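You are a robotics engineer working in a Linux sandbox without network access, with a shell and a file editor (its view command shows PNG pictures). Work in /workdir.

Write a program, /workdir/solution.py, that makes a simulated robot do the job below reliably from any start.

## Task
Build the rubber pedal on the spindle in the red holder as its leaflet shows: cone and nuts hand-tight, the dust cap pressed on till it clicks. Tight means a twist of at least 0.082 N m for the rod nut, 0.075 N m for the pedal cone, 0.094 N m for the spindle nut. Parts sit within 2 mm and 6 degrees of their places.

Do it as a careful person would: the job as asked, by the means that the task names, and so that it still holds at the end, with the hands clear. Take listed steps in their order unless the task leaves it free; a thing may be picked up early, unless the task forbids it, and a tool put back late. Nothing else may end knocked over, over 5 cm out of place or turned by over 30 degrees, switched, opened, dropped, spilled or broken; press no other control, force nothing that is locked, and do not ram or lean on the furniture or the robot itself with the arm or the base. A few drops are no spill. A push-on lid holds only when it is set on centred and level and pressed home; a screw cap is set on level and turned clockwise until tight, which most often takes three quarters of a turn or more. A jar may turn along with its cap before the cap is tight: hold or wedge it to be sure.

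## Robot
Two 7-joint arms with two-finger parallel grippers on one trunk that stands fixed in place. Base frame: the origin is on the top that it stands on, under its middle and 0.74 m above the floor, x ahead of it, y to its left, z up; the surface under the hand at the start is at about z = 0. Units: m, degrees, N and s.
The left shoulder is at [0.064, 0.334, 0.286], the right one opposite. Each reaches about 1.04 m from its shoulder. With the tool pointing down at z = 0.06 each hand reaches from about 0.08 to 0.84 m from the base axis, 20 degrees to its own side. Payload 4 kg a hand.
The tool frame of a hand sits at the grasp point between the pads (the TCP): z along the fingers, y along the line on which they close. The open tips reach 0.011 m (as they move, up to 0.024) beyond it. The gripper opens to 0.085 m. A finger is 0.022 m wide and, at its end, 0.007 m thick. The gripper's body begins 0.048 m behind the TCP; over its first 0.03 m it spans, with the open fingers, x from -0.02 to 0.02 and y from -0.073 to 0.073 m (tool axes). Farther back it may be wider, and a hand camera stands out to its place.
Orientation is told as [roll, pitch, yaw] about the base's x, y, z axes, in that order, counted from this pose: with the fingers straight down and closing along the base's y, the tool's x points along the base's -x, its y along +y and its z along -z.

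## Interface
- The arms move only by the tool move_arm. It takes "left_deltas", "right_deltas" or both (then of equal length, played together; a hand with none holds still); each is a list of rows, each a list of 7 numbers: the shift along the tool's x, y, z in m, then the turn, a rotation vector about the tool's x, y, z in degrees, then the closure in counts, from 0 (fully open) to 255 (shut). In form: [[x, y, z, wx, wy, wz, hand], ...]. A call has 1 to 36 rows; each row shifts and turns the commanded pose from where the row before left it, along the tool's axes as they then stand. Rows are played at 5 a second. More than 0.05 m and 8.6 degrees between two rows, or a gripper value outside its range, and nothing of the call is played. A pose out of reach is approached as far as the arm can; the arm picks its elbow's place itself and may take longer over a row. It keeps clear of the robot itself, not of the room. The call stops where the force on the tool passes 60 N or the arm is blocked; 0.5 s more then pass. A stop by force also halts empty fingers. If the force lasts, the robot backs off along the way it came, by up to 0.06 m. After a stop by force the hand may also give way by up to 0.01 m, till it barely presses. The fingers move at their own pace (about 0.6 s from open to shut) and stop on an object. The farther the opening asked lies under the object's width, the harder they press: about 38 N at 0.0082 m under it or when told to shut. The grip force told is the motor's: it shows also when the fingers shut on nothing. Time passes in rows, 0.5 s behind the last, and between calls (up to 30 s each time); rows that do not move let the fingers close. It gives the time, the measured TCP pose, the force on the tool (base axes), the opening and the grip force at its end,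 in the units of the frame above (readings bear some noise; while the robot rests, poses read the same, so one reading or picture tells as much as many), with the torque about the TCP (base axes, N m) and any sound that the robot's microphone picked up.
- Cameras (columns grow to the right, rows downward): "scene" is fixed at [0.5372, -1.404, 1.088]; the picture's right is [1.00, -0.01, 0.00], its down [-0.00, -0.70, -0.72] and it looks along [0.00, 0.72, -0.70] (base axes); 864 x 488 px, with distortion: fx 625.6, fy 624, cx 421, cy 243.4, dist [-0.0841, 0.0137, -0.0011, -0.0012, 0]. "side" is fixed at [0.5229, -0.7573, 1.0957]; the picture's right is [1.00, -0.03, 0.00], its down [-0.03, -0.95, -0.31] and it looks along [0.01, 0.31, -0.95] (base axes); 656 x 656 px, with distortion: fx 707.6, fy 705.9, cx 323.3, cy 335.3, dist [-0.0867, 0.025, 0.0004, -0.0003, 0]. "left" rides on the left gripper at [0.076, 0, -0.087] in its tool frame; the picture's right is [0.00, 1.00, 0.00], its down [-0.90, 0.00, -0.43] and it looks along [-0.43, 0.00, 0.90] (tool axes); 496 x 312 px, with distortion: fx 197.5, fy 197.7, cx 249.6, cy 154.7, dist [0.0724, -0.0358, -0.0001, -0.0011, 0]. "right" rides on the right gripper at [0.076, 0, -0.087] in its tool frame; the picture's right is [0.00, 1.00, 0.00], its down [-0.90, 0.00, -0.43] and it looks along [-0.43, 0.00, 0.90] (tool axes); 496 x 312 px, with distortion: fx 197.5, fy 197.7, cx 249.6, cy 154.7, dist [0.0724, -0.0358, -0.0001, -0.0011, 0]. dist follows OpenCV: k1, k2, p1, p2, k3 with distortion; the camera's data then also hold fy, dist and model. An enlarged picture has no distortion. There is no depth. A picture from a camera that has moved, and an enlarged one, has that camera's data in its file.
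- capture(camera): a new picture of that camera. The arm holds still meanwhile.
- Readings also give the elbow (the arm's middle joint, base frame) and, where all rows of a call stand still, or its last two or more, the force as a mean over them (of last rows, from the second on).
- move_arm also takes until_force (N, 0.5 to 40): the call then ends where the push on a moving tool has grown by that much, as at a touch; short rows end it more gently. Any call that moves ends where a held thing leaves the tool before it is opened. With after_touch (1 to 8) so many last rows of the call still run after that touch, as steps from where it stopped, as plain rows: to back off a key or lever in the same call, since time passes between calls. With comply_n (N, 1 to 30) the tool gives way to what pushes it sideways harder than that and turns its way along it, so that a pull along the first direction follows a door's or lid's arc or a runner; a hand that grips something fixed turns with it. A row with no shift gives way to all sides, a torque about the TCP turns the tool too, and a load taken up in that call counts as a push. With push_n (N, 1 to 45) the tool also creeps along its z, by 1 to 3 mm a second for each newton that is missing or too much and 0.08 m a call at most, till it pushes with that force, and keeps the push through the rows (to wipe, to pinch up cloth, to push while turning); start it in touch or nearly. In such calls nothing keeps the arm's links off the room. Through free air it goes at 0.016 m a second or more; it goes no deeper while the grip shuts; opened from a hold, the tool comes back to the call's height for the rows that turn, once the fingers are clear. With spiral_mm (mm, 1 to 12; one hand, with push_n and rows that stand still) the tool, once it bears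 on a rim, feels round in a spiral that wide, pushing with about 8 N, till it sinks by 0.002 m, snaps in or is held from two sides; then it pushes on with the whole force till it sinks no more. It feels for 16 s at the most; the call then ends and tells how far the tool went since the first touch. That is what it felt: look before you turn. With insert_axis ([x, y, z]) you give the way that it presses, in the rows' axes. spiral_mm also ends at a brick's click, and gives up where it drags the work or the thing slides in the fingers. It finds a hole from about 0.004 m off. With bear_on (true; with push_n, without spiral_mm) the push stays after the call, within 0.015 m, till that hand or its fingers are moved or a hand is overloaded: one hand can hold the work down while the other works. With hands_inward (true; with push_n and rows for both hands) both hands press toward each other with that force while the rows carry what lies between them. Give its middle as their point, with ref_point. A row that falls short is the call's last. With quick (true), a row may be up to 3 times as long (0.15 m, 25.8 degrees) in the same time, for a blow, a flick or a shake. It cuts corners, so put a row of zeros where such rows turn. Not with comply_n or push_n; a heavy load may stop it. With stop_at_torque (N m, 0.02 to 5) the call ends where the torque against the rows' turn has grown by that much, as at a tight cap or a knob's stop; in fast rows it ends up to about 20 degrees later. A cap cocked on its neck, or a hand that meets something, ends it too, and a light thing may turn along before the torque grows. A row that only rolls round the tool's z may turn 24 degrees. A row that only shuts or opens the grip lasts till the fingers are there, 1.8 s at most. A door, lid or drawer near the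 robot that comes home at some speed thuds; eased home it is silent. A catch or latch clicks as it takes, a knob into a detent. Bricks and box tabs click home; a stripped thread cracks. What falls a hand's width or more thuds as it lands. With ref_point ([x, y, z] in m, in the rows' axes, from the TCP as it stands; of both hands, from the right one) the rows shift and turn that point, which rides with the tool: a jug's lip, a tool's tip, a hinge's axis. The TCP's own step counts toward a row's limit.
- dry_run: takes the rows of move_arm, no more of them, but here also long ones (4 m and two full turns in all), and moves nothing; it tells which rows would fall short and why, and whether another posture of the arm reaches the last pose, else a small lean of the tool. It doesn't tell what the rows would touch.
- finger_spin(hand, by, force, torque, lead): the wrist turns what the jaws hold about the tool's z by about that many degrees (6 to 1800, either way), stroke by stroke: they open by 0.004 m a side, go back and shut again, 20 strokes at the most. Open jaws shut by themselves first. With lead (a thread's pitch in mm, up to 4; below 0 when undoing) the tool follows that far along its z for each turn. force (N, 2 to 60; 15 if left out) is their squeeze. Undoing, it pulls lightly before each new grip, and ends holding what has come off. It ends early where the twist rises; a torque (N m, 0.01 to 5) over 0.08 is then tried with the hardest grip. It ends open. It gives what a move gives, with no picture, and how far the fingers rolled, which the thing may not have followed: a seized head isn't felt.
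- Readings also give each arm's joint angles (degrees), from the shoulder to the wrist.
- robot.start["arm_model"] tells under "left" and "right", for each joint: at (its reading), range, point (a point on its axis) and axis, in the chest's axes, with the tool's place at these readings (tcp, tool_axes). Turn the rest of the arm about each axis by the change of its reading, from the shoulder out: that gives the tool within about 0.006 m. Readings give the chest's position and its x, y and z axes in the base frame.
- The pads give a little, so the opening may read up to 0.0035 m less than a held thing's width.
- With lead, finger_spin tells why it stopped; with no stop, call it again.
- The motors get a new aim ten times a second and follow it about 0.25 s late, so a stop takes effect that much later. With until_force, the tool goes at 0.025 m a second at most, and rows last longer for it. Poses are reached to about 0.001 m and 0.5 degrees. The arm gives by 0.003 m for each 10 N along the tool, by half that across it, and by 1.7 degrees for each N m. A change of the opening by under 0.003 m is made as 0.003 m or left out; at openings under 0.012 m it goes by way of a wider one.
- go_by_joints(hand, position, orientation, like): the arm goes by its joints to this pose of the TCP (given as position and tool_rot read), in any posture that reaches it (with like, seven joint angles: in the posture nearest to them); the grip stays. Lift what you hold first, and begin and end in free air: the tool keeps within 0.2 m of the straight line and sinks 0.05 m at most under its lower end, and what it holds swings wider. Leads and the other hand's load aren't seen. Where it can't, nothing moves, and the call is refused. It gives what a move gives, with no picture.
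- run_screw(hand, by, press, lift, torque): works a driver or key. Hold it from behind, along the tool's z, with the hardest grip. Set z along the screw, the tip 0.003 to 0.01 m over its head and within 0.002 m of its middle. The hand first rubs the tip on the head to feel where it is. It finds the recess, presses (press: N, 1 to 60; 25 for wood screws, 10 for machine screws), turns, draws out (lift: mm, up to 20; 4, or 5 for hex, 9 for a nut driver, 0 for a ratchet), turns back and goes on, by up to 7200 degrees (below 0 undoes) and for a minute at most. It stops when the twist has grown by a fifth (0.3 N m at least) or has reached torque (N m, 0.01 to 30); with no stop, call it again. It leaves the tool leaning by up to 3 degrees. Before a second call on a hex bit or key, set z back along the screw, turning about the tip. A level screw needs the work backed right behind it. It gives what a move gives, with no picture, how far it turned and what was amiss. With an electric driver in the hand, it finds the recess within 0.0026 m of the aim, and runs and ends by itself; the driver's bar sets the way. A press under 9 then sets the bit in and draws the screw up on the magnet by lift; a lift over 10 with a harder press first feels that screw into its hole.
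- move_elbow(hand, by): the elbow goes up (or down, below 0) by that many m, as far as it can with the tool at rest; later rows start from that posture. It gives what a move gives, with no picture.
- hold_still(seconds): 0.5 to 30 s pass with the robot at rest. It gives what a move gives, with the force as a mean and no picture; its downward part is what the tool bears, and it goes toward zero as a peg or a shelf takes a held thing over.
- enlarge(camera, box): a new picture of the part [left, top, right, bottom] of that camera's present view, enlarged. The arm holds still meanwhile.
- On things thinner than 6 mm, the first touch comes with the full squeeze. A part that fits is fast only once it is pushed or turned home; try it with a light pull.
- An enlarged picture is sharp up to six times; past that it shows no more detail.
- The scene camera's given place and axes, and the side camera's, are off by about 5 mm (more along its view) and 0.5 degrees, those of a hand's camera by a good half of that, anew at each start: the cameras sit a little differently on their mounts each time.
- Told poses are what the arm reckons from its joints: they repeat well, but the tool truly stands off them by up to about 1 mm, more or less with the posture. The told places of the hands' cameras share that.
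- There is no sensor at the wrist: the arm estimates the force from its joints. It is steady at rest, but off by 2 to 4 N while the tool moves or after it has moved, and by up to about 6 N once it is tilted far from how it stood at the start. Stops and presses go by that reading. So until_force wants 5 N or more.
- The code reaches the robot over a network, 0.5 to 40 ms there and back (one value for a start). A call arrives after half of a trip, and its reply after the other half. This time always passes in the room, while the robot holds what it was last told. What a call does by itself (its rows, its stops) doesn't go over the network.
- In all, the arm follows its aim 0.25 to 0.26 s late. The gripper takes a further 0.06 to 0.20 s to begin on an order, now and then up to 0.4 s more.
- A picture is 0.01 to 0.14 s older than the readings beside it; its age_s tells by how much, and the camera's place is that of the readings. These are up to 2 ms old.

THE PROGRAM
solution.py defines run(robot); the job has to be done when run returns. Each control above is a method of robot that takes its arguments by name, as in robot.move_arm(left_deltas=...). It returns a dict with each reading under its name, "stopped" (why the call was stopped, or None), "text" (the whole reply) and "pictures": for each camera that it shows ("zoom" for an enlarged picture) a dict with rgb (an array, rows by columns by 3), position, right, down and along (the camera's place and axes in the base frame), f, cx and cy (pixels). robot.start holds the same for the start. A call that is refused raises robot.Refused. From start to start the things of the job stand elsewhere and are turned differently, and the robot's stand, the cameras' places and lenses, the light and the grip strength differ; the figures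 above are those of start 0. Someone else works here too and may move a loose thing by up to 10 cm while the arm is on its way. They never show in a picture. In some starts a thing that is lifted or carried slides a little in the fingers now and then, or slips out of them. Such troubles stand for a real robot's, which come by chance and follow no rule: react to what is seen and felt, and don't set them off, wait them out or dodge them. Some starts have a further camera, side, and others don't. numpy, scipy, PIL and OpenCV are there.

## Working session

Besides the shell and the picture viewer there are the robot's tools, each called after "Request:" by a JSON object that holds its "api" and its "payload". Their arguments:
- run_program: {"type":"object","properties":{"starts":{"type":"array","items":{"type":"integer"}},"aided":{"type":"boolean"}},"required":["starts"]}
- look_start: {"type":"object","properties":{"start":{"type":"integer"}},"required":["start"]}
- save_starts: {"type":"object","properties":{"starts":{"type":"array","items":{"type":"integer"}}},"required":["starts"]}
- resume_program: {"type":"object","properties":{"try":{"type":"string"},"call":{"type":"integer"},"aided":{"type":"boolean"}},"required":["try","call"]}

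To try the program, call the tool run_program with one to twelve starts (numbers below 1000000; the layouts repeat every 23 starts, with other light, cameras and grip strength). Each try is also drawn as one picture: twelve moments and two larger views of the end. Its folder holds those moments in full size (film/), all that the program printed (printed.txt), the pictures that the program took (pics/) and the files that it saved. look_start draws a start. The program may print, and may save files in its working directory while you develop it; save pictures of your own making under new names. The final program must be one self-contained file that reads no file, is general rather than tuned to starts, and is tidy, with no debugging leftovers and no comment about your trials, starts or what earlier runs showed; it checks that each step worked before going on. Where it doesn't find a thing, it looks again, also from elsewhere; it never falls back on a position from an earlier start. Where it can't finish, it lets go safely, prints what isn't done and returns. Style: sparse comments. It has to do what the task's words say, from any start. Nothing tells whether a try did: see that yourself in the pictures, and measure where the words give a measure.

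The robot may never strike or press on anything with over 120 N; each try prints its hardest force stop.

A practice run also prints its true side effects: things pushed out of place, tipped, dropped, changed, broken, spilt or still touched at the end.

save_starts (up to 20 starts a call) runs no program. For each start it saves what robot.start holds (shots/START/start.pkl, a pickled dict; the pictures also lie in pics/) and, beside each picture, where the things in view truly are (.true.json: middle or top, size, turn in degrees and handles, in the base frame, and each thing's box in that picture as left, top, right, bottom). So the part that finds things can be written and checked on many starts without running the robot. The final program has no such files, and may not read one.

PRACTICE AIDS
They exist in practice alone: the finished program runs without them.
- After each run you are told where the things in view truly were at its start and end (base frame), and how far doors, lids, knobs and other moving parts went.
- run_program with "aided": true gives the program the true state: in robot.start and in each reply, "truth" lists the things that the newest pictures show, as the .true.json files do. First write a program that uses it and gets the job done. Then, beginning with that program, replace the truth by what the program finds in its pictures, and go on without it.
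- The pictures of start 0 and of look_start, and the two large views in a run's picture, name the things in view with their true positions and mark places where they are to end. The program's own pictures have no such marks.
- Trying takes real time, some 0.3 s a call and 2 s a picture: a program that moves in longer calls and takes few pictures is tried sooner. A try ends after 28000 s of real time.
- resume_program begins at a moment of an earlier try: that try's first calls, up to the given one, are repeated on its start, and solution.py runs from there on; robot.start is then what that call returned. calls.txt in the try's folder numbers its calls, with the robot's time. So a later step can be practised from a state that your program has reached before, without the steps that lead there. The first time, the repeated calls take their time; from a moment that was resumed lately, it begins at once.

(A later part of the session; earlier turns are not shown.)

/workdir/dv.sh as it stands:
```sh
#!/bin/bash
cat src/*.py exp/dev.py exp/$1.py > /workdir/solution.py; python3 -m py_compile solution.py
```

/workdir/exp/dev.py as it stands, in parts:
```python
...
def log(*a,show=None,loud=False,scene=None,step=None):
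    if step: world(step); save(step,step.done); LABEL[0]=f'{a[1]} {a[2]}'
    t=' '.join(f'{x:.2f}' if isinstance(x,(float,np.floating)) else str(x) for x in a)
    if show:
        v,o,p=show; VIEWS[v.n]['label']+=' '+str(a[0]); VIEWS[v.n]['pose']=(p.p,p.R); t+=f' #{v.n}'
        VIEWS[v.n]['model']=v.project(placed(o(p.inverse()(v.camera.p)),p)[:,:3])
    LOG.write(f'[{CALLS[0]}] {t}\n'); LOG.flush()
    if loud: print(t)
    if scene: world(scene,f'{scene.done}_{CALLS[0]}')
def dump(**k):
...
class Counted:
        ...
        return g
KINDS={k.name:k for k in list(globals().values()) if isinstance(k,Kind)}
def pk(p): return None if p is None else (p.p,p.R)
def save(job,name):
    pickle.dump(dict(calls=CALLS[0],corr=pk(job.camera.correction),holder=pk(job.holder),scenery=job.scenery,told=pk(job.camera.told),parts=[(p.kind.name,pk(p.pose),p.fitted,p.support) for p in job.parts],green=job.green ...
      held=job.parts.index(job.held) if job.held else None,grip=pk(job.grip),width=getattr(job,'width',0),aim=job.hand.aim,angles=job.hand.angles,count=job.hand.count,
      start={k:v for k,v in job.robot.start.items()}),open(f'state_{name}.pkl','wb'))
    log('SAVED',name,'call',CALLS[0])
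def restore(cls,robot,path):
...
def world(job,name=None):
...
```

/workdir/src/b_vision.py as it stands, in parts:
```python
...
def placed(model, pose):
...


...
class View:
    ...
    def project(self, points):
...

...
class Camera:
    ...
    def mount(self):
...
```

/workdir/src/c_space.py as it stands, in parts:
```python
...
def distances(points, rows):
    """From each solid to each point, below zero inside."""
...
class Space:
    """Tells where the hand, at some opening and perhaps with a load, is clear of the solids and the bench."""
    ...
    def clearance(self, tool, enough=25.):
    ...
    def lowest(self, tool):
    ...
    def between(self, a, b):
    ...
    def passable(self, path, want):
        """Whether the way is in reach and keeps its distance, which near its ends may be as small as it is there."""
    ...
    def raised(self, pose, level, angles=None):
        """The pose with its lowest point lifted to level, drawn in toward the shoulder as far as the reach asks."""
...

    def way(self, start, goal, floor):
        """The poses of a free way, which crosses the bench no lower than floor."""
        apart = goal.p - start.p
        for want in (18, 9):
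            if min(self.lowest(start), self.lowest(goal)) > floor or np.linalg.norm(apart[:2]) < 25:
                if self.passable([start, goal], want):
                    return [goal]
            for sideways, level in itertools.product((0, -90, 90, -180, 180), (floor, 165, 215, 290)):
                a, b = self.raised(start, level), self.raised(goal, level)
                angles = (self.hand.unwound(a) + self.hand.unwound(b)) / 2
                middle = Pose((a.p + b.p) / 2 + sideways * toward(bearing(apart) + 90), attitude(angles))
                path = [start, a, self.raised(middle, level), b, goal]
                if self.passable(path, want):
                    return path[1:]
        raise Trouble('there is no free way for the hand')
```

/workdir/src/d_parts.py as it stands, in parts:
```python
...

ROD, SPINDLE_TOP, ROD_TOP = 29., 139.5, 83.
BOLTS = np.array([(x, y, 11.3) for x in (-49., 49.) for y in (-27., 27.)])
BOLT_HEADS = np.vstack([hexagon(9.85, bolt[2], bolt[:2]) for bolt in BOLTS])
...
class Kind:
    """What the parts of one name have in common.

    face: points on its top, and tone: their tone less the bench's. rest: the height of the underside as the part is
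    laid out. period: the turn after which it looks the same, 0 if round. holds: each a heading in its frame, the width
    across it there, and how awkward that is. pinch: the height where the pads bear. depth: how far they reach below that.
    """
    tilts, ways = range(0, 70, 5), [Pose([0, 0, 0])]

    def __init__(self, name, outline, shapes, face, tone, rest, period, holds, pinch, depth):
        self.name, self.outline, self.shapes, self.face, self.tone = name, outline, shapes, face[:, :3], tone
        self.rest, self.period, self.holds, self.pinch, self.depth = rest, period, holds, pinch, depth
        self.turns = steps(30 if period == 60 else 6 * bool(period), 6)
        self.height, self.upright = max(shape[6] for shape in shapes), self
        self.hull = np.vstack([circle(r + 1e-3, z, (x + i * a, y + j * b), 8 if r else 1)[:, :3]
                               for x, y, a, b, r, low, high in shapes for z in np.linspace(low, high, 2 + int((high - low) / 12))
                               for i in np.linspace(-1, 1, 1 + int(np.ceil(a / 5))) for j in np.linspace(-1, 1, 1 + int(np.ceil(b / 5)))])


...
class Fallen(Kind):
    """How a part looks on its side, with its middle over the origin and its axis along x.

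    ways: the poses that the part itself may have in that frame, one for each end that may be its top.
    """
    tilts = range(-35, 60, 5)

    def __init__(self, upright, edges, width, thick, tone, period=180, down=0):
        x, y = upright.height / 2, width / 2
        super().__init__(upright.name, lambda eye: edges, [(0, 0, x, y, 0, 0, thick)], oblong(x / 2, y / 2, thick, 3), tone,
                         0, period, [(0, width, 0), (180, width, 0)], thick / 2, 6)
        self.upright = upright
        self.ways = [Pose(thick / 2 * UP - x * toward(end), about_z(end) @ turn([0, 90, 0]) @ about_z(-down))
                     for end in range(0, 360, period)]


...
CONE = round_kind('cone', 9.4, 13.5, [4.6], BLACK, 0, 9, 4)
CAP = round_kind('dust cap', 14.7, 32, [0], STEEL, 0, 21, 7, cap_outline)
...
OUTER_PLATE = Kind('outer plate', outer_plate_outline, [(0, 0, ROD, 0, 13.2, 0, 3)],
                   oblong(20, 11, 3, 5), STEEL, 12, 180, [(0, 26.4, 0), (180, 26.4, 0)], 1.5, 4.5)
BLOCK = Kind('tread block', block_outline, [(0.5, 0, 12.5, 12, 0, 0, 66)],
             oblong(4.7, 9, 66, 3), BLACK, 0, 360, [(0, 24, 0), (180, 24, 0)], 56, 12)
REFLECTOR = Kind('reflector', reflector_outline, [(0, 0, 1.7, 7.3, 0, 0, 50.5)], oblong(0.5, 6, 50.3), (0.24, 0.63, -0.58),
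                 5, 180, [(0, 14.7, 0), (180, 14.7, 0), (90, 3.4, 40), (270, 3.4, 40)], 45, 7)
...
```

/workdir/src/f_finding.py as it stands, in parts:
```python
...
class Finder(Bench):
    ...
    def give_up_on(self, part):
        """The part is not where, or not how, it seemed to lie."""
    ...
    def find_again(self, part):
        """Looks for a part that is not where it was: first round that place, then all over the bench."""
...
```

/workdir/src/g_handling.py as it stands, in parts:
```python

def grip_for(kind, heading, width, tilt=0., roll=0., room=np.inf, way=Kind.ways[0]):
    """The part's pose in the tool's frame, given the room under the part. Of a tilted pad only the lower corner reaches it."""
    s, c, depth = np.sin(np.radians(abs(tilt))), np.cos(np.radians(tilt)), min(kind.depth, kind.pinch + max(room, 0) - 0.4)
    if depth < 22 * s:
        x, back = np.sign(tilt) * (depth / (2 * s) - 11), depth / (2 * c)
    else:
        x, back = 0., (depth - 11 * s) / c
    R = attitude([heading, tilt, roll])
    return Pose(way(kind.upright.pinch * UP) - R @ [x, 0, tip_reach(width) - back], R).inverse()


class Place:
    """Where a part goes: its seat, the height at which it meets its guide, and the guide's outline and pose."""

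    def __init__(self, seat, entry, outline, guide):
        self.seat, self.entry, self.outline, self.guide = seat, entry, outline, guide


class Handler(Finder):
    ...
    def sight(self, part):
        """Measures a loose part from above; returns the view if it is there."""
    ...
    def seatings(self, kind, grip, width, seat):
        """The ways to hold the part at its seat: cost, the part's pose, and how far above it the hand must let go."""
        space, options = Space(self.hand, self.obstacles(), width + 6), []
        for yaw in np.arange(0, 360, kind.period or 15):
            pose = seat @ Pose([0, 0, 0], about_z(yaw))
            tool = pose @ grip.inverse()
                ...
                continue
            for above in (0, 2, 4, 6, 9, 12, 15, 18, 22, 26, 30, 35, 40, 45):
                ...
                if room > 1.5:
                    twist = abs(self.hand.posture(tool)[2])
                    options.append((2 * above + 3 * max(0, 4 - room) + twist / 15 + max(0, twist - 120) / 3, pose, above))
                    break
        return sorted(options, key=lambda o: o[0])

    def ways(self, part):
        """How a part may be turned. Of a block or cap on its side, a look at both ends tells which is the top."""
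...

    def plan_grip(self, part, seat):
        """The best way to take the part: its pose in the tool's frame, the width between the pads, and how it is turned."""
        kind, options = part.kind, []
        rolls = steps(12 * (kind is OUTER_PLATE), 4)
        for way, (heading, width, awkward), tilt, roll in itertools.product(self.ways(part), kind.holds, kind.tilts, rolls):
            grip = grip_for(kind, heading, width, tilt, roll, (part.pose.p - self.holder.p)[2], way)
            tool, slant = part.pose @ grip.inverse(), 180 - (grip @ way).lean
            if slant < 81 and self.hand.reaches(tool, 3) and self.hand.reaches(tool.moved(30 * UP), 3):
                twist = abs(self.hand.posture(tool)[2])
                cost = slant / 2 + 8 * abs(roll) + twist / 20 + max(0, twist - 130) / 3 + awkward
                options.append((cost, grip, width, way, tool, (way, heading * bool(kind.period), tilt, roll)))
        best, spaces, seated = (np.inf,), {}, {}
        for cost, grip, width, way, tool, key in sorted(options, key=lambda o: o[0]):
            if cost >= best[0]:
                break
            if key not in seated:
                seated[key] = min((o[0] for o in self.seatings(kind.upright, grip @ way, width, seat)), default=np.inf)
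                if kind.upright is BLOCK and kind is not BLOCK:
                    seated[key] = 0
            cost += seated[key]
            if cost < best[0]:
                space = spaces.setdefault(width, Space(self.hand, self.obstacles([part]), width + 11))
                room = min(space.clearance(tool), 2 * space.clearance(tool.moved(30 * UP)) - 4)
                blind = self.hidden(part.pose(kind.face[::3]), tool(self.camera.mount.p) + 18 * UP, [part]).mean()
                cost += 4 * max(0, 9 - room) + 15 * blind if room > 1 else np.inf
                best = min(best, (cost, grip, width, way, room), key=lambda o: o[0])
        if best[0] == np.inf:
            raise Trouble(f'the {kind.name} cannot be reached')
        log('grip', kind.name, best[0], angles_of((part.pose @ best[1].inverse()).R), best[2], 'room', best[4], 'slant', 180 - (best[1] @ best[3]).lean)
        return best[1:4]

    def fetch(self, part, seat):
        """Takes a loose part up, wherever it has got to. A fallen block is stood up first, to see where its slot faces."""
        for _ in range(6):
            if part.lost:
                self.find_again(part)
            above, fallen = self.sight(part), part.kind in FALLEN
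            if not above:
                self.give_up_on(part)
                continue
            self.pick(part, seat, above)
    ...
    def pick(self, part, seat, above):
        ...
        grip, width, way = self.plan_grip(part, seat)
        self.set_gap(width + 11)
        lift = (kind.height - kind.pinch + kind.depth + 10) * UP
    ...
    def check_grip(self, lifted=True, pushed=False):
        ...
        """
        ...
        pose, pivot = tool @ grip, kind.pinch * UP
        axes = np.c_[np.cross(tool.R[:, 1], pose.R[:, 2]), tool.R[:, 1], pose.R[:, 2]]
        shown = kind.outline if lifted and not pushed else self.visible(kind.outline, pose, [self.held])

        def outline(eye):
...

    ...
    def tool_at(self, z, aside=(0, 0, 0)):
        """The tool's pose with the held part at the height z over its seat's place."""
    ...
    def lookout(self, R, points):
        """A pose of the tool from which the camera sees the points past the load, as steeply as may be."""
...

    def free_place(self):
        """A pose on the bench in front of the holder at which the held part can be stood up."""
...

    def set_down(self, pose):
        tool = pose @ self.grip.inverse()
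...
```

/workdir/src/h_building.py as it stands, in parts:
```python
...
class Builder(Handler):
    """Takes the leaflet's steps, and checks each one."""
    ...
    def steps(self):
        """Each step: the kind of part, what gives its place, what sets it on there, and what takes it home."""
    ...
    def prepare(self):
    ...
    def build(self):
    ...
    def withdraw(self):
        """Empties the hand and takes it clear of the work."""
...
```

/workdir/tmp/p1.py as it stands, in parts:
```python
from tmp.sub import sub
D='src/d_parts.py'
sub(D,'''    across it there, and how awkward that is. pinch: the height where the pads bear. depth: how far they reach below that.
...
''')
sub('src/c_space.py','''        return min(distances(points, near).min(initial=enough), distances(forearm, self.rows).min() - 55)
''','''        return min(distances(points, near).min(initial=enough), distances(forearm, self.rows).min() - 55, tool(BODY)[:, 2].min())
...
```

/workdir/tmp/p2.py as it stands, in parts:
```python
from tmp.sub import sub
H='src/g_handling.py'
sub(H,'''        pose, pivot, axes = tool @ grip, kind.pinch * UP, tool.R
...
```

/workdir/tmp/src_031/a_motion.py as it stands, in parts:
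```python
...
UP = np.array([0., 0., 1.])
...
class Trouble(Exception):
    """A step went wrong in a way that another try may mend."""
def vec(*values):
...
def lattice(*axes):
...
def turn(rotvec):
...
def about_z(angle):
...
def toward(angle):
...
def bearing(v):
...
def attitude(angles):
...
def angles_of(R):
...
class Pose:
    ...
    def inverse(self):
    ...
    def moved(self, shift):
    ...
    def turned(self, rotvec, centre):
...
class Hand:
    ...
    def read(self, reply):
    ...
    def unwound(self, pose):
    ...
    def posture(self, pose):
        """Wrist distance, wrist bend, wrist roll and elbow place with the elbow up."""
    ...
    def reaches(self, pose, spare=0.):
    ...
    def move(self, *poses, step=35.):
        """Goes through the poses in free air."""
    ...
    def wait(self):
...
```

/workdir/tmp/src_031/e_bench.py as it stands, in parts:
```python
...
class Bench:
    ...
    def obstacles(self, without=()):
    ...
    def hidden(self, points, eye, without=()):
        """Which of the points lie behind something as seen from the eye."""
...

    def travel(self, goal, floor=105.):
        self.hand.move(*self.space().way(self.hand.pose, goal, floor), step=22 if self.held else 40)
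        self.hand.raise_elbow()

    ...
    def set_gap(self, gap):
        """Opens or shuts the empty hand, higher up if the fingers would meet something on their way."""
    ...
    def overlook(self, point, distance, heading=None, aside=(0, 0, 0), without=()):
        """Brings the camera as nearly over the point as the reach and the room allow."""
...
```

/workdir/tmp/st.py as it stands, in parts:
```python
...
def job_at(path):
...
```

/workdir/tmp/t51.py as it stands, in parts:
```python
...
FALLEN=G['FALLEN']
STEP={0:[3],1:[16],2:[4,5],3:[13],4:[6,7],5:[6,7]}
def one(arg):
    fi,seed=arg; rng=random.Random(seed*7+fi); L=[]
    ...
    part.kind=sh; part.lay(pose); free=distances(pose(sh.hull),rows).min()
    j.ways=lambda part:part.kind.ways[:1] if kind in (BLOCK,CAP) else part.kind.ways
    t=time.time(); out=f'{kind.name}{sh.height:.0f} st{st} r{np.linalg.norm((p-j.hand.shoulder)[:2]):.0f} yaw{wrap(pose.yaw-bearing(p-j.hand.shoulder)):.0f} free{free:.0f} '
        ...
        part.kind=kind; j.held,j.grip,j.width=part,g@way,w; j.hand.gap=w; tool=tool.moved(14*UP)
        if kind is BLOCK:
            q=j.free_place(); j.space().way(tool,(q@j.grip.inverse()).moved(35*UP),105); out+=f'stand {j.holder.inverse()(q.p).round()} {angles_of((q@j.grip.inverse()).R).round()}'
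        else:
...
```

```bash
cd /workdir && cat > tmp/p3.py <<'E'
from tmp.sub import sub
H='src/g_handling.py'
s=open(H).read(); a=s.index('    def plan_grip'); b=s.index('        self.set_gap(width + 11)')
s=s[:a]+'''    def plan_grip(self, part, seat):
        """The best way to take the part: its pose in the tool's frame, the width between the pads, and how it is turned."""
        kind, options = part.kind, []
        rolls = steps(12 * (kind is OUTER_PLATE), 4)
        for way, (heading, width, awkward), tilt, roll in itertools.product(self.ways(part), kind.holds, kind.tilts, rolls):
            grip = grip_for(kind, heading, width, tilt, roll, (part.pose.p - self.holder.p)[2], way)
            tool = part.pose @ grip.inverse()
            if self.hand.reaches(tool, 3) and self.hand.reaches(tool.moved(30 * UP), 3):
                twist = abs(self.hand.posture(tool)[2])
                cost = abs(tilt) / 2 + 8 * abs(roll) + twist / 20 + max(0, twist - 130) / 3 + awkward
                cost += 50 * (kind in FALLEN and not rights(grip @ way))
                options.append((cost, grip, width, way, tool, (heading * bool(kind.period), tilt, roll)))
        best, spaces, seated = (np.inf,), {}, {}
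        for cost, grip, width, way, tool, key in sorted(options, key=lambda o: o[0]):
            if cost >= best[0]:
                break
            if key not in seated:
                seated[key] = 0 if kind in FALLEN else min((o[0] for o in self.seatings(kind, grip, width, seat)), default=np.inf)
            cost += seated[key]
            if cost < best[0]:
                space = spaces.setdefault(width, Space(self.hand, self.obstacles([part]), width + 11))
                room = min(space.clearance(tool), 2 * space.clearance(tool.moved(30 * UP)) - 4)
                blind = self.hidden(part.pose(kind.face[::3]), tool(self.camera.mount.p) + 18 * UP, [part]).mean()
                cost += 4 * max(0, 9 - room) + 15 * blind if room > 1 else np.inf
                best = min(best, (cost, grip, width, way, room), key=lambda o: o[0])
        if best[0] == np.inf:
            raise Trouble(f'the {kind.name} cannot be reached')
        log('grip', kind.name, best[0], angles_of((part.pose @ best[1].inverse()).R), best[2], 'room', best[4], 'slant', 180 - (best[1] @ best[3]).lean)
        return best[1:4]

    def fetch(self, part, seat):
        """Takes a loose part up, wherever it has got to.

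        One that lies badly on its side is laid elsewhere first, and a fallen block is stood up to see where its slot faces.
        """
        for _ in range(7):
            if part.lost:
                self.find_again(part)
            above, kind = self.sight(part), part.kind
            if not above:
                self.give_up_on(part)
                continue
            grip, width, way = self.plan_grip(part, seat)
            self.pick(part, grip, width, way, above)
            if kind in FALLEN and not rights(grip @ way):
                self.set_aside(kind, way, grip_for(kind, 0, width, kind.tilts[0], room=0, way=kind.ways[0]) @ kind.ways[0])
            elif kind in FALLEN and kind.upright is BLOCK:
                self.set_aside(BLOCK, UPRIGHT, self.grip)
            else:
                return
        raise Trouble(f'the {part.kind.name} was not found again')

    def pick(self, part, grip, width, way, above):
        hand, kind = self.hand, part.kind
'''+s[b:]
a=s.index('    def free_place'); b=s.index('    def set_down')
s=s[:a]+'''    def set_aside(self, kind, way, next_grip):
        """Sets the held part on a free place in front of the holder, turned that way, where the next grip can take it."""
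        hand, part, space = self.hand, self.held, Space(self.hand, self.obstacles(), self.width + 11)
        places = self.holder(lattice(range(-220, 221, 20), range(-140, 61, 20), [0]))
        room = np.minimum(distances(places, np.array(self.obstacles())).min(0), 70)
        for place in places[np.argsort(np.abs(np.linalg.norm(places - hand.shoulder, axis=1) - 620) / 10 - room)]:
            options = []
            for yaw in range(0, 360, 15):
                pose = Pose(place, about_z(yaw))
                tools = [pose.moved(z * UP) @ way @ grip.inverse() for grip in (self.grip, next_grip) for z in (0, 35, 120)]
                if all(hand.reaches(tool, 16) and space.clearance(tool) > 12 for tool in tools):
                    options.append((max(max(abs(hand.posture(tool)[2]), 1.3 * hand.posture(tool)[1]) for tool in tools), yaw, pose))
            if options:
                pose = min(options)[2]
                log('aside', self.holder.inverse()(pose.p), pose.yaw, angles_of((pose @ way @ self.grip.inverse()).R))
                self.set_down(pose @ way)
                part.kind, part.pose = kind, pose
                return
        raise Trouble(f'there is no room to set the {kind.name} down')

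'''+s[b:]
open(H,'w').write(s)
sub(H,'room=np.inf, way=Kind.ways[0]):','room=np.inf, way=UPRIGHT):')
sub(H,'''class Place:''','''def rights(grip):
    """Whether a part, taken like this as it lies, comes upright with the hand tilted by 50 and the camera above it."""
    return grip.R[:, 2] @ vec(0.766, 0, -0.643) > 0.99


class Place:''')
sub(H,'''        axes = np.c_[np.cross(tool.R[:, 1], pose.R[:, 2]), tool.R[:, 1], pose.R[:, 2]]
''','''        normal = max((UP, pose.R[:, 2]), key=lambda way: abs(way @ (view.camera.p - pose(pivot))))
        axes = np.c_[np.cross(tool.R[:, 1], normal), tool.R[:, 1], normal]
''')
sub(H,'''                    twist = abs(self.hand.posture(tool)[2])
                    options.append((2 * above + 3 * max(0, 4 - room) + twist / 15 + max(0, twist - 120) / 3, pose, above))
''','''                    _, bend, twist = np.abs(self.hand.posture(tool)[:3])
                    strain = twist / 15 + max(0, twist - 120) / 3 + max(0, bend - 75) / 2
                    options.append((2 * above + 3 * max(0, 4 - room) + strain, pose, above))
''')
D='src/d_parts.py'
sub(D,'tilts, ways = range(0, 70, 5), [Pose([0, 0, 0])]','tilts, ways = range(0, 70, 5), [UPRIGHT]')
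sub(D,'tilts = range(-35, 60, 5)','tilts = range(-40, 60, 5)')
sub(D,'ROD, SPINDLE_TOP, ROD_TOP = 29., 139.5, 83.\n','UPRIGHT = Pose([0, 0, 0])\nROD, SPINDLE_TOP, ROD_TOP = 29., 139.5, 83.\n')
T='tmp/t51.py'
s=open(T).read(); a=s.index("        if kind is BLOCK:\n"); b=s.index("        else:\n")
s=s[:a]+'''        def sd(q):
            T=(q@j.grip.inverse()).moved(35*UP); j.space().way(tool,T,105); L.append(T)
        j.set_down=sd
        if not rights(g@way):
            j.set_aside(sh,way,grip_for(sh,0,w,-40,room=0,way=sh.ways[0])@sh.ways[0]); out+=f'RELAY {L[-2][1:]} '; T=L[-1]; j.held=None
            j.ways=lambda part:[way] if kind in (BLOCK,CAP) else part.kind.ways
            g,w,way=j.plan_grip(part,pl.seat); out+=f'then {rights(g@way)}'; j.hand.gap=w+11; j.space().way(j.space().raised(T,160),(part.pose@g.inverse()).moved(25*UP),105)
        elif kind is BLOCK:
            j.set_aside(BLOCK,UPRIGHT,j.grip); out+=f'stand {L[-2][1:]}'
'''+s[b:]
open(T,'w').write(s)
E
./py tmp/p3.py; time OMP_NUM_THREADS=1 ./py tmp/t51.py "range(6)" 8 | sed 's/array//g; s/np.float64//g' | cut -c1-200
```

```text
barrel17 st3 r538 yaw174 free10 c50 [ 4. -0.  0.] room 9.5 slant 90 RELAY (([ 100., -140.,    0.]), (59.99999999999999), ([-120.,   -0.,    0.])) then True 0s
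!!! barrel17 st3 r566 yaw10 free29 c18 [-159.  -35.    0.] room 24.2 slant 55 there is no free way for the hand 0s
barrel17 st3 r473 yaw-134 free36 c19 [-123.  -35.    0.] room 18.5 slant 55 seat [-45.  55.   0.] above 0 eye [-78.   7. 140.] 0s
barrel17 st3 r431 yaw74 free18 c19 [-102.  -35.    0.] room 10.9 slant 55 seat [-45.  55.  -0.] above 0 eye [-85.  14. 155.] 0s
barrel17 st3 r337 yaw134 free17 c18 [-33. -35.   0.] room 12.3 slant 55 seat [-45.  55.   0.] above 0 eye [-78.   7. 140.] 0s
barrel17 st3 r404 yaw88 free50 c19 [103. -35.  -0.] room 25.0 slant 55 seat [-45.  55.   0.] above 0 eye [-78.   8. 140.] 0s
barrel17 st3 r506 yaw155 free35 c18 [152. -35.   0.] room 20.6 slant 55 seat [-45.  55.   0.] above 0 eye [-74.  39. 155.] 0s
!!! barrel17 st3 r493 yaw174 free7 c34 [  4. -35.  -0.] room 4.9 slant 55 there is no free way for the hand 0s
dust cap29 st16 r450 yaw-125 free42 c19 [-125.  -35.    0.] room 25.0 slant 55 seat [-75.  55.   0.] above 0 eye [ 35.  61. 125.] 0s
dust cap29 st16 r474 yaw33 free61 c54 [31.  5.  0.] room 14.4 slant 95 RELAY (([  40., -120.,    0.]), (-105.00000000000001), ([-105.,    5.,    0.])) then True 0s
dust cap29 st16 r510 yaw-109 free22 c20 [-110.  -35.    0.] room 24.6 slant 55 seat [-75.  55.   0.] above 0 eye [ 35.  61. 125.] 0s
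dust cap29 st16 r418 yaw80 free9 c48 [ 83. -35.  -0.] room 1.7 slant 55 seat [-75.  55.   0.] above 0 eye [ 35.  61. 125.] 0s
!!! dust cap29 st16 r583 yaw-168 free23 c18 [-176.  -35.    0.] room 21.4 slant 55 there is no free way for the hand 0s
!!! dust cap29 st16 r874 yaw-58 free101 the dust cap cannot be reached 0s
dust cap29 st16 r664 yaw-125 free34 c53 [62. -0.  0.] room 12.8 slant 90 RELAY (([-180.,   60.,    0.]), (-135.0), ([45., -0.,  0.])) then True 0s
dust cap29 st16 r602 yaw115 free6 c22 [125. -35.   0.] room 8.6 slant 55 seat [-75.  55.   0.] above 0 eye [ 35.  61. 125.] 0s
tread block24 st4 r492 yaw-66 free7 c59 [-69. -40.  -0.] room 1.3 slant 50 stand (([-140.,   60.,    0.]), (-90.00000000000001), ([-90.,  50.,  -0.])) 0s
tread block24 st5 r518 yaw112 free22 c20 [122. -35.   0.] room 25.0 slant 55 stand (([  40., -120.,    0.]), (89.99999999999999), ([90., 55., -0.])) 0s
tread block24 st5 r495 yaw149 free39 c18 [147. -35.   0.] room 25.0 slant 55 stand (([  40., -120.,    0.]), (89.99999999999999), ([90., 55., -0.])) 0s
tread block24 st5 r496 yaw150 free62 c18 [131. -35.   0.] room 25.0 slant 55 stand (([-140.,   60.,    0.]), (-75.00000000000003), ([-75.,  55.,   0.])) 0s
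tread block24 st5 r439 yaw1 free45 c18 [ -8. -35.   0.] room 23.0 slant 55 stand (([-160.,   60.,    0.]), (-75.00000000000003), ([-75.,  55.,   0.])) 0s
tread block24 st4 r543 yaw-113 free89 c20 [-132.  -35.    0.] room 25.0 slant 55 stand (([  40., -120.,    0.]), (89.99999999999999), ([90., 55., -0.])) 0s
!!! tread block24 st4 r494 yaw36 free30 c28 [ 42. -40.  -0.] room 7.3 slant 50 there is no free way for the hand 0s
!!! tread block24 st4 r481 yaw-106 free10 the tread block cannot be reached 0s
cone19 st13 r558 yaw27 free18 c70 [24. 15.  0.] room 6.5 slant 105 RELAY (([-140.,   40.,    0.]), (105.00000000000001), ([105.,  15.,  -0.])) then True 0s
cone19 st13 r615 yaw178 free22 c54 [ 7. -5.  0.] room 8.5 slant 95 RELAY (([-160.,   60.,    0.]), (135.0), ([-45.,  -5.,   0.])) then True 0s
cone19 st13 r653 yaw-94 free44 c54 [96. -0.  0.] room 25.0 slant 90 RELAY (([-160.,   60.,    0.]), (-135.0), ([45., -0.,  0.])) then True 0s
cone19 st13 r662 yaw47 free33 c55 [54.  5.  0.] room 10.4 slant 95 RELAY (([  40., -120.,    0.]), (-105.00000000000001), ([-105.,    5.,    0.])) then True 0s
cone19 st13 r477 yaw44 free57 c19 [ 50. -35.   0.] room 14.6 slant 55 seat [75. 55.  0.] above 12 eye [  6. -74. 125.] 0s
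cone19 st13 r526 yaw161 free32 c18 [170. -35.   0.] room 19.5 slant 55 seat [75. 55.  0.] above 12 eye [-42. -61. 125.] 0s
cone19 st13 r508 yaw108 free16 c42 [112. -40.  -0.] room 4.0 slant 50 seat [-75.  50.  -0.] above 9 eye [-59.  26. 125.] 0s
cone19 st13 r599 yaw141 free29 c52 [-46.  -0.   0.] room 10.9 slant 90 RELAY (([  40., -120.,    0.]), (150.0), ([-30.,  -0.,   0.])) then True 0s
reflector3 st7 r511 yaw22 free2 c18 [-156.  -35.   -0.] room 9.0 slant 55 seat [-45.  55.   0.] above 18 eye [-99.  28. 170.] 0s
reflector3 st7 r471 yaw-130 free21 c19 [-132.  -35.    0.] room 8.9 slant 55 seat [-45.  55.   0.] above 18 eye [-99.  29. 170.] 0s
reflector3 st6 r539 yaw-114 free13 c20 [-117.  -35.    0.] room 25.0 slant 55 seat [-46.  55.   0.] above 26 eye [-98.  30. 170.] 0s
reflector3 st6 r669 yaw-63 free15 c33 [120. -40.   0.] room 6.5 slant 50 seat [-46.  50.   0.] above 26 eye [-85.  16. 170.] 0s
!!! reflector3 st6 r541 yaw10 free3 c18 [-171.  -35.    0.] room 17.6 slant 55 there is no free way for the hand 0s
reflector3 st7 r646 yaw-95 free4 c21 [-102.  -35.    0.] room 9.9 slant 55 seat [-45.  55.   0.] above 18 eye [-99.  28. 170.] 0s
reflector3 st7 r495 yaw12 free12 c35 [-169.  -35.    0.] room 4.7 slant 55 seat [-45.  55.  -0.] above 18 eye [-92.  22. 170.] 0s
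reflector3 st6 r575 yaw-162 free4 c19 [-173.  -35.    0.] room 22.9 slant 55 seat [-46.  55.  -0.] above 26 eye [-99.  29. 170.] 0s
reflector15 st7 r708 yaw-82 free16 c64 [-94. -10.   0.] room 7.8 slant 100 RELAY (([-160.,   60.,    0.]), (-59.999999999999986), ([-60., -10.,  -0.])) then True 0s
reflector15 st7 r663 yaw7 free12 c88 [ 4. 15. -0.] room 1.6 slant 105 RELAY (([  40., -120.,    0.]), (-90.00000000000001), ([-90.,  15.,   0.])) then True 0s
reflector15 st6 r608 yaw151 free33 c20 [142. -35.   0.] room 12.0 slant 55 seat [45. 55.  0.] above 35 eye [-21. -92. 170.] 0s
reflector15 st6 r583 yaw52 free7 c20 [-134.  -35.    0.] room 25.0 slant 55 seat [45. 55.  0.] above 35 eye [-21. -92. 170.] 0s
reflector15 st6 r631 yaw-119 free18 c21 [-125.  -35.    0.] room 13.6 slant 55 seat [44. 55.  0.] above 35 eye [-22. -92. 170.] 0s
reflector15 st6 r534 yaw78 free23 c20 [-106.  -35.    0.] room 25.0 slant 55 seat [44. 55.  0.] above 35 eye [-23. -91. 170.] 0s
reflector15 st6 r534 yaw162 free41 c18 [173. -35.   0.] room 25.0 slant 55 seat [45. 55. -0.] above 35 eye [-21. -92. 170.] 0s
reflector15 st7 r525 yaw141 free51 c19 [-43. -35.   0.] room 11.1 slant 55 seat [45. 55. -0.] above 35 eye [-92. -21. 170.] 0s
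7 of 48
real	0m7.286s
user	0m13.837s
sys	0m0.173s
```

```bash
cd /workdir && cat > tmp/p4.py <<'E'
from tmp.sub import sub
H='src/g_handling.py'
sub(H,'''                best = min(best, (cost, grip, width, way, room), key=lambda o: o[0])
''','''                if cost < best[0] and space.way(self.hand.pose, tool.moved(30 * UP)):
                    best = cost, grip, width, way, room
''')
C='src/c_space.py'
s=open(C).read(); a=s.index('    def way(')
s=s[:a]+'''    def way(self, start, goal, floor=105.):
        """The poses of a free way, which crosses the bench no lower than floor; none if there is no such way."""
        apart = goal.p - start.p
        for want, erect in ((18, False), (18, True), (9, False), (9, True)):
            if min(self.lowest(start), self.lowest(goal)) > floor or np.linalg.norm(apart[:2]) < 25:
                if self.passable([start, goal], want):
                    return [goal]
            for sideways, level in itertools.product((0, -90, 90, -180, 180), (floor, 165, 215, 290)):
                a, b = self.raised(start, level), self.raised(goal, level)
                first, last = (self.hand.unwound(end) * [1, not erect, 1] for end in (a, b))
                middle = Pose((a.p + b.p) / 2 + sideways * toward(bearing(apart) + 90), attitude((first + last) / 2))
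                crossing = [self.raised(a, level, first), middle, self.raised(b, level, last)] if erect else [middle]
                path = [start, a, *(self.raised(pose, level) for pose in crossing), b, goal]
                if self.passable(path, want):
                    return path[1:]
        return []
'''
open(C,'w').write(s)
sub('src/e_bench.py','''    def travel(self, goal, floor=105.):
        self.hand.move(*self.space().way(self.hand.pose, goal, floor), step=22 if self.held else 40)
''','''    def travel(self, goal):
        way = self.space().way(self.hand.pose, goal)
        if not way:
            raise Trouble('there is no free way for the hand')
        self.hand.move(*way, step=22 if self.held else 40)
''')
T='tmp/t51.py'
s=open(T).read()
s=s.replace("j.space().way(","WAY(j,").replace(",105)",")").replace("def one(arg):","def WAY(j,a,b):\n    if not j.space().way(a,b): raise Trouble(f'no way {a.p.round()} {j.hand.unwound(a).round()} -> {b.p.round()} {j.hand.unwound(b).round()}')\ndef one(arg):")
s=s.replace("    j.ways=lambda part:part.kind.ways[:1]","""    def tr(T): j.hand.pose=T
    j.travel=tr; j.hand.gap=85
    try: j.overlook(part.top,185,without=[part])
    except Trouble as e: return f'!!! {e} {p}'
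    j.ways=lambda part:part.kind.ways[:1]""").replace("WAY(j,j.space().raised(j.hand.pose,200),","WAY(j,j.hand.pose,").replace("; j.held=None\n","; j.held=None; j.hand.pose=T; j.overlook(part.top,185,without=[part])\n").replace("WAY(j,j.space().raised(T,160),","WAY(j,j.hand.pose,")
open(T,'w').write(s)
E
./py tmp/p4.py; grep -n "travel(" src/*.py | grep -v "def " | grep ", [0-9]*)$"; time OMP_NUM_THREADS=1 ./py tmp/t51.py "range(6)" 40 x | sed 's/array//g; s/np.float64//g' | cut -c1-250
```

```text
!!! barrel17 st3 r600 yaw-5 free26 c38 [179. -40.   0.] room 4.7 slant 50 seat [45. 50. -0.] above 0 eye [ -7. -78. 155.]no way [ 629. -284.   41.] [179. -40.   0.] -> [ 665. -453.  178.] [45. 50. -0.] 2s
!!! barrel17 st3 r511 yaw58 free1 the barrel cannot be reached 0s
!!! dust cap29 st16 r874 yaw-58 free101 the dust cap cannot be reached 0s
!!! dust cap29 st16 r484 yaw-177 free44 c20 [-178.  -40.    0.] room 19.6 slant 50 seat [-75.  50.  -0.] above 0 eye [ 38.  51. 125.]no way [ 530. -345.   48.] [-178.  -40.    0.] -> [ 699. -280.  148.] [-75.  50.  -0.] 2s
!!! dust cap29 st16 r725 yaw92 free17 the dust cap cannot be reached 0s
!!! dust cap29 st16 r532 yaw-136 free1 the dust cap cannot be reached 0s
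!!! dust cap29 st16 r563 yaw176 free52 c20 [166. -40.   0.] room 25.0 slant 50 seat [-75.  50.  -0.] above 0 eye [-58.  26. 125.]no way [ 605. -428.   46.] [166. -40.   0.] -> [ 606. -308.  153.] [-75.  50.  -0.] 2s
!!! dust cap29 st16 r665 yaw167 free6 the dust cap cannot be reached 0s
!!! dust cap29 st16 r618 yaw-173 free7 the dust cap cannot be reached 0s
!!! tread block24 st4 r494 yaw36 free30 c28 [ 42. -40.  -0.] room 7.3 slant 50 no way [ 574. -261.   45.] [ 42. -40.  -0.] -> [ 600. -451.   98.] [90. 50. -0.] 1s
!!! tread block24 st4 r481 yaw-106 free10 the tread block cannot be reached 0s
!!! tread block24 st4 r445 yaw-44 free2 the tread block cannot be reached 0s
!!! tread block24 st4 r404 yaw-2 free20 the tread block cannot be reached 0s
!!! cone19 st13 r725 yaw-85 free21 the cone cannot be reached 0s
!!! cone19 st13 r529 yaw-99 free2 the cone cannot be reached 0s
!!! cone19 st13 r551 yaw-73 free7 the cone cannot be reached 0s
!!! reflector3 st6 r670 yaw-77 free5 the reflector cannot be reached 0s
!!! reflector3 st7 r483 yaw-175 free5 c18 [173. -35.   0.] room 25.0 slant 55 seat [-45.  55.  -0.] above 18 eye [-99.  28. 170.]no way [ 510. -433.   40.] [-187.  -35.    0.] -> [ 559. -362.  163.] [-45.  55.  -0.] 1s
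!!! reflector3 st6 r596 yaw-13 free4 the reflector cannot be reached 0s
!!! reflector3 st7 r784 yaw-130 free11 the reflector cannot be reached 0s
!!! reflector15 st7 r756 yaw-26 free8 the reflector cannot be reached 0s
!!! reflector15 st7 r693 yaw147 free11 the reflector cannot be reached 0s
!!! reflector15 st6 r613 yaw166 free1 the reflector cannot be reached 0s
!!! reflector15 st6 r689 yaw-160 free5 the reflector cannot be reached 0s
!!! reflector15 st7 r598 yaw-35 free5 the reflector cannot be reached 0s
!!! reflector15 st7 r669 yaw147 free7 the reflector cannot be reached 0s
26 of 240
real	1m12.350s
user	2m22.081s
sys	0m0.490s
```

```bash
cd /workdir && cat > tmp/t53.py <<'E'
import tmp.t51 as t
from tmp.t51 import *
def WAY(j,a,b):
    sp=j.space()
    if not sp.way(a,b):
        print(a.p,b.p,sp.clearance(a),sp.clearance(b),sp.lowest(a),sp.lowest(b))
        for lv in (105,165,215):
            for x in (a,b): r=sp.raised(x,lv); print(lv,np.round(j.hand.posture(r)[:3]),sp.clearance(r),sp.passable([x,r],9),[round(sp.clearance(p),1) for p in sp.between(x,r)])
        raise Trouble('x')
t.WAY=WAY
print(t.one((2,6)))
E
./py tmp/t53.py
```

```text
[ 574.25 -261.31   44.98] [ 600.11 -451.19   98.32] 9.484627686497497 25.0 12.4339981044185 34.1829981044185
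105 [699. 113.  26.] 25.0 False [np.float64(9.5), np.float64(9.5), np.float64(12.8), np.float64(16.6), np.float64(19.9), np.float64(22.7), np.float64(25.0), np.float64(25.0), np.float64(25.0)]
105 [650.  96. 130.] 25.0 True [np.float64(25.0), np.float64(25.0), np.float64(25.0), np.float64(25.0), np.float64(25.0), np.float64(25.0), np.float64(25.0)]
165 [709. 121.  29.] 25.0 False [np.float64(9.5), np.float64(9.5), np.float64(14.1), np.float64(17.6), np.float64(20.3), np.float64(23.4), np.float64(25.0), np.float64(25.0), np.float64(25.0), np.float64(25.0), np.float64(25.0), np.float64(25.0), np.float64(25.0), np.float64(25.0)]
165 [661. 102. 126.] 25.0 True [np.float64(25.0), np.float64(25.0), np.float64(25.0), np.float64(25.0), np.float64(25.0), np.float64(25.0), np.float64(25.0), np.float64(25.0), np.float64(25.0), np.float64(25.0), np.float64(25.0), np.float64(25.0)]
215 [722. 129.  32.] 25.0 False [np.float64(9.5), np.float64(9.5), np.float64(14.9), np.float64(18.3), np.float64(20.7), np.float64(23.8), np.float64(25.0), np.float64(25.0), np.float64(25.0), np.float64(25.0), np.float64(25.0), np.float64(25.0), np.float64(25.0), np.float64(25.0), np.float64(25.0), np.float64(25.0), np.float64(25.0), np.float64(25.0)]
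215 [673. 107. 121.] 25.0 True [np.float64(25.0), np.float64(25.0), np.float64(25.0), np.float64(25.0), np.float64(25.0), np.float64(25.0), np.float64(25.0), np.float64(25.0), np.float64(25.0), np.float64(25.0), np.float64(25.0), np.float64(25.0), np.float64(25.0), np.float64(25.0), np.float64(25.0), np.float64(25.0), np.float64(25.0)]
!!! tread block24 st4 r494 yaw36 free30 c28 [ 42. -40.  -0.] room 7.3 slant 50 x 1s
```

```bash
cd /workdir && cat > tmp/p5.py <<'E'
from tmp.sub import sub
C='src/c_space.py'
s=open(C).read(); a=s.index('                a, b = self.raised(start, level)'); b=s.index('                if self.passable(path, want)')
s=s[:a]+'''                first, last = (self.hand.unwound(end) * [1, not erect, 1] for end in (start, goal))
                a, b = self.raised(start, level, first), self.raised(goal, level, last)
                middle = Pose((a.p + b.p) / 2 + sideways * toward(bearing(apart) + 90), attitude((first + last) / 2))
                path = [a, self.raised(middle, level), b]
                path = [start, start.moved(25 * UP), *path, goal.moved(25 * UP), goal] if erect else [start, *path, goal]
'''+s[b:]
open(C,'w').write(s)
H='src/g_handling.py'
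sub(H,'''            if self.hand.reaches(tool, 3) and self.hand.reaches(tool.moved(30 * UP), 3):
''','''            backward = tilt < 0 and tool.R[:, 0] @ toward(bearing(tool.p - self.hand.shoulder)) < -0.85 * np.cos(np.radians(tilt))
            if not backward and self.hand.reaches(tool, 3) and self.hand.reaches(tool.moved(30 * UP), 3):
''')
E
./py tmp/p5.py; time OMP_NUM_THREADS=1 ./py tmp/t51.py "range(6)" 40 x | sed 's/array//g; s/np.float64//g' | cut -c1-250
```

```text
!!! barrel17 st3 r511 yaw58 free1 the barrel cannot be reached 0s
!!! dust cap29 st16 r874 yaw-58 free101 the dust cap cannot be reached 0s
!!! dust cap29 st16 r725 yaw92 free17 the dust cap cannot be reached 0s
!!! dust cap29 st16 r532 yaw-136 free1 the dust cap cannot be reached 0s
!!! dust cap29 st16 r665 yaw167 free6 the dust cap cannot be reached 0s
!!! dust cap29 st16 r618 yaw-173 free7 the dust cap cannot be reached 0s
!!! tread block24 st4 r481 yaw-106 free10 the tread block cannot be reached 0s
!!! tread block24 st4 r445 yaw-44 free2 the tread block cannot be reached 0s
!!! tread block24 st4 r404 yaw-2 free20 the tread block cannot be reached 0s
!!! cone19 st13 r725 yaw-85 free21 the cone cannot be reached 0s
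!!! cone19 st13 r529 yaw-99 free2 the cone cannot be reached 0s
!!! cone19 st13 r551 yaw-73 free7 the cone cannot be reached 0s
!!! cone19 st13 r532 yaw-7 free2 the cone cannot be reached 0s
!!! reflector3 st6 r670 yaw-77 free5 the reflector cannot be reached 0s
!!! reflector3 st6 r596 yaw-13 free4 the reflector cannot be reached 0s
!!! reflector3 st7 r784 yaw-130 free11 the reflector cannot be reached 0s
!!! reflector15 st7 r756 yaw-26 free8 the reflector cannot be reached 0s
!!! reflector15 st7 r693 yaw147 free11 the reflector cannot be reached 0s
!!! reflector15 st6 r613 yaw166 free1 the reflector cannot be reached 0s
!!! reflector15 st6 r689 yaw-160 free5 the reflector cannot be reached 0s
!!! reflector15 st7 r598 yaw-35 free5 the reflector cannot be reached 0s
!!! reflector15 st7 r669 yaw147 free7 the reflector cannot be reached 0s
22 of 240
real	0m47.734s
user	1m34.097s
sys	0m0.329s
```

```bash
cd /workdir && cat > exp/drop.py <<'E'
RESUME=None; UNTIL=17; DROPS={3,4,5,6,7,13,14,16}
def run(robot):
    import traceback,random
    rng=random.Random(int(1e5*robot.start['right_position'][0])+1)
    robot=Counted(robot); job=restore(Builder,robot,RESUME) if RESUME else Builder(robot)
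    bring=job.bring; hand=job.hand
    def dropping(place):
        if job.done not in DROPS: return bring(place)
        DROPS.remove(job.done); kind=job.held.kind; space=job.space(); rows=np.array(job.obstacles())
        for n in range(3000):
            p=job.holder([rng.uniform(-230,170),rng.uniform(-110,70),0])
            if distances(p[None]+3*UP,rows).min()<55-n/100: continue
            lean=rng.uniform(58,70) if kind in (BLOCK,CAP,CONE) else rng.uniform(0,25)
            R=turn(lean*toward(rng.uniform(0,360)))@about_z(rng.uniform(0,360))
            pose=Pose(p-R@[0,0,kind.height/2],R); pose=pose.moved(UP*((30 if lean>30 else 70)-pose(kind.hull)[:,2].min())); tool=pose@job.grip.inverse()
            if hand.reaches(tool,20) and space.clearance(tool)>12 and space.lowest(tool)>10 and space.way(hand.pose,tool) and space.passable([tool,space.raised(tool,160)],5): break
        else: log('NO DROP'); return bring(place)
        job.travel(tool); hand.grip(job.width+14); hand.wait(); hand.wait(); log('DROP',kind.name,job.holder.inverse()(p),lean)
        raise Trouble('induced drop')
    job.bring=dropping
    try:
        try:
            if not RESUME: LABEL[0]='pano'; job.prepare(); log('cal',job.camera.correction.p,job.holder.p,job.holder.yaw)
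            every=job.steps; job.steps=lambda:every()[:UNTIL]
            job.build(); print('ALL DONE')
        except (Trouble,robot.Refused) as e: log('GAVE UP',job.done,e,loud=True)
        job.withdraw(); world(job); save(job,'end')
    except Exception as e: log('CRASH',traceback.format_exc()); print('CRASH',repr(e)[:100])
    finally: dump(truth=robot.truth,holder=pk(job.holder))
E
python3 - <<'E'
import sys; sys.path.insert(0,'/workdir')
from tmp.sub import sub
sub('exp/dev.py',"KINDS={k.name:k for k in list(globals().values()) if isinstance(k,Kind)}","KINDS={k.name:k for k in list(globals().values()) if isinstance(k,Kind)}; KINDS.update({f'fallen{i}':k for i,k in enumerate(FALLEN)})")
sub('exp/dev.py',"parts=[(p.kind.name,","parts=[(f'fallen{FALLEN.index(p.kind)}' if p.kind in FALLEN else p.kind.name,")
sub('exp/dev.py',"VIEWS[v.n]['model']=v.project(placed(o(p.inverse()(v.camera.p)),p)[:,:3])","VIEWS[v.n]['model']=v.project(placed(o(p.inverse()(v.camera.p)),p)[:,:3])")
sub('exp/dev.py',"""    if loud: print(t)""","""    if loud and 'induced' not in t: print(t)""")
E
./dv.sh drop; OMP_NUM_THREADS=1 ./py tmp/t33.py "runs/030_start[12][0-9]*/state_0.pkl" | cut -c1-150;  ./py tmp/t33.py "runs/030_start2/state_0.pkl"
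```

```text
Traceback (most recent call last):
  File "/workdir/tmp/t33.py", line 17, in <module>
    for f in sorted(glob.glob(sys.argv[1])): print(f.split('/')[1],*plan_all(f[5:]),sep='\n    ')
                                                                    ~~~~~~~~^^^^^^^
  File "/workdir/tmp/t33.py", line 11, in plan_all
    g,w=j.plan_grip(part,pl.seat); a=L[-1]; _,pose,above=j.seatings(kind,g,w,pl.seat)[0]
    ^^^
ValueError: too many values to unpack (expected 2)
Traceback (most recent call last):
  File "/workdir/tmp/t33.py", line 17, in <module>
    for f in sorted(glob.glob(sys.argv[1])): print(f.split('/')[1],*plan_all(f[5:]),sep='\n    ')
                                                                    ~~~~~~~~^^^^^^^
  File "/workdir/tmp/t33.py", line 11, in plan_all
    g,w=j.plan_grip(part,pl.seat); a=L[-1]; _,pose,above=j.seatings(kind,g,w,pl.seat)[0]
    ^^^
ValueError: too many values to unpack (expected 2)
```

```bash
cd /workdir && cat > tmp/t33.py <<'E'
# plan all grips of a layout offline, from the state after the survey
from tmp.st import *
import sys
from multiprocessing import Pool
def plan_all(path):
    j=job_at(path); out=[path]; L=[]
    G['log']=lambda *a,**k:L.append(a)
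    def tr(T):
        if not j.space().way(j.hand.pose,T): raise Trouble(f'no way {j.hand.pose.p.round()} {j.hand.unwound(j.hand.pose).round()} -> {T.p.round()} {j.hand.unwound(T).round()}')
        j.hand.pose=T
    j.travel=tr
    for i,(kind,place,*_) in enumerate(j.steps()):
        pl=place(); part=min((p for p in j.parts if p.kind is kind and not p.fitted),key=lambda p:np.linalg.norm(p.pose.p-j.hand.shoulder))
        t=time.time(); j.held=None; j.hand.gap=85; j.hand.pose=Pose(j.holder.p+[-70,0,260],attitude([0,0,0]))
        try:
            j.overlook(part.top,185,without=[part])
            g,w,_=j.plan_grip(part,pl.seat); a=L[-1]; _,pose,above=j.seatings(kind,g,w,pl.seat)[0]; part.seat=pose
            j.hand.gap=w+11; tr((part.pose@g.inverse()).moved((kind.height-kind.pinch+kind.depth+10)*UP))
            j.held,j.grip,j.width,j.hand.gap=part,g,w,w; j.hand.pose=(part.pose@g.inverse()).moved((35 if kind is REFLECTOR else 14)*UP)
            tr(j.lookout((pose@g.inverse()).R,pl.guide(pl.outline(300*UP)[:,:3]))); tr(j.tool_at(pl.entry+6+0.3*kind.height))
            if a[3][1]>41 or a[6]<2.5 or abs(a[3][2])>1 or a[2]>75 or time.time()-t>8: out.append(f'{kind.name}@{part.pose.p[:2].round()} c{a[2]:.0f} {a[3].round()} w{w:.0f} room {a[6]:.1f} above {above} seat {angles_of((pose@g.inverse()).R).round()} {time.time()-t:.0f}s')
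        except Trouble as e: out.append(f'!!! {e} {part.pose.p.round()} {part.pose.yaw:.0f}'); pose=pl.seat
        part.pose,part.fitted=pose,True
    return out
if __name__=='__main__':
  with Pool(2) as P:
    for o in P.map(plan_all,[f[5:] for a in sys.argv[1:] for f in sorted(glob.glob(a))],1): print(*o,sep='\n    ')
E
time OMP_NUM_THREADS=1 ./py tmp/t33.py "runs/030_*/state_0.pkl" "runs/026_start[134789]/state_0.pkl" "runs/031_start[01]/state_0.pkl" "runs/031_start11/state_0.pkl" | cut -c1-170
```

```text
030_start10/state_0.pkl
030_start12/state_0.pkl
030_start13/state_0.pkl
030_start14/state_0.pkl
030_start15/state_0.pkl
030_start16/state_0.pkl
030_start17/state_0.pkl
030_start18/state_0.pkl
030_start19/state_0.pkl
030_start2/state_0.pkl
    outer plate@[ 919. -447.] c84 [-59.  45.   4.] w26 room 6.0 above 0 seat [-45.  45.   4.] 0s
    !!! no way [ 999. -373.   40.] [25. 60.  0.] -> [ 640. -276.  167.] [-65.  60.   0.] [1011. -368.   -0.] 45
030_start5/state_0.pkl
030_start6/state_0.pkl
026_start1/state_0.pkl
    outer plate@[ 923. -481.] c54 [-54.  50.   0.] w26 room 6.4 above 0 seat [-45.  50.  -0.] 0s
026_start3/state_0.pkl
026_start4/state_0.pkl
    rod nut@[ 997. -404.] c75 [ 9. 45.  0.] w13 room 8.0 above 0 seat [-45.  45.  -0.] 1s
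026_start7/state_0.pkl
    outer plate@[ 952. -418.] c125 [-53.  45.   8.] w26 room 4.5 above 0 seat [-45.  45.   8.] 0s
    dust cap@[ 642. -390.] c2 [30. -0. -0.] w29 room 9.6 above 0 seat [ 0. -0.  0.] 9s
026_start8/state_0.pkl
    rod nut@[ 948. -593.] c40 [-33.  45.   0.] w12 room 25.0 above 0 seat [-75.  45.  -0.] 0s
026_start9/state_0.pkl
031_start0/state_0.pkl
    race cup@[ 703. -357.] c37 [34.  0.  0.] w25 room 1.6 above 0 seat [-10.  -0.   0.] 3s
031_start11/state_0.pkl
    reflector@[ 820. -327.] c110 [16. 10. -0.] w3 room 20.9 above 30 seat [45. 10. -0.] 0s
    reflector@[ 831. -375.] c109 [10. 10.  0.] w3 room 20.9 above 30 seat [45. 10. -0.] 0s
real	2m6.136s
user	4m6.910s
sys	0m0.134s
```

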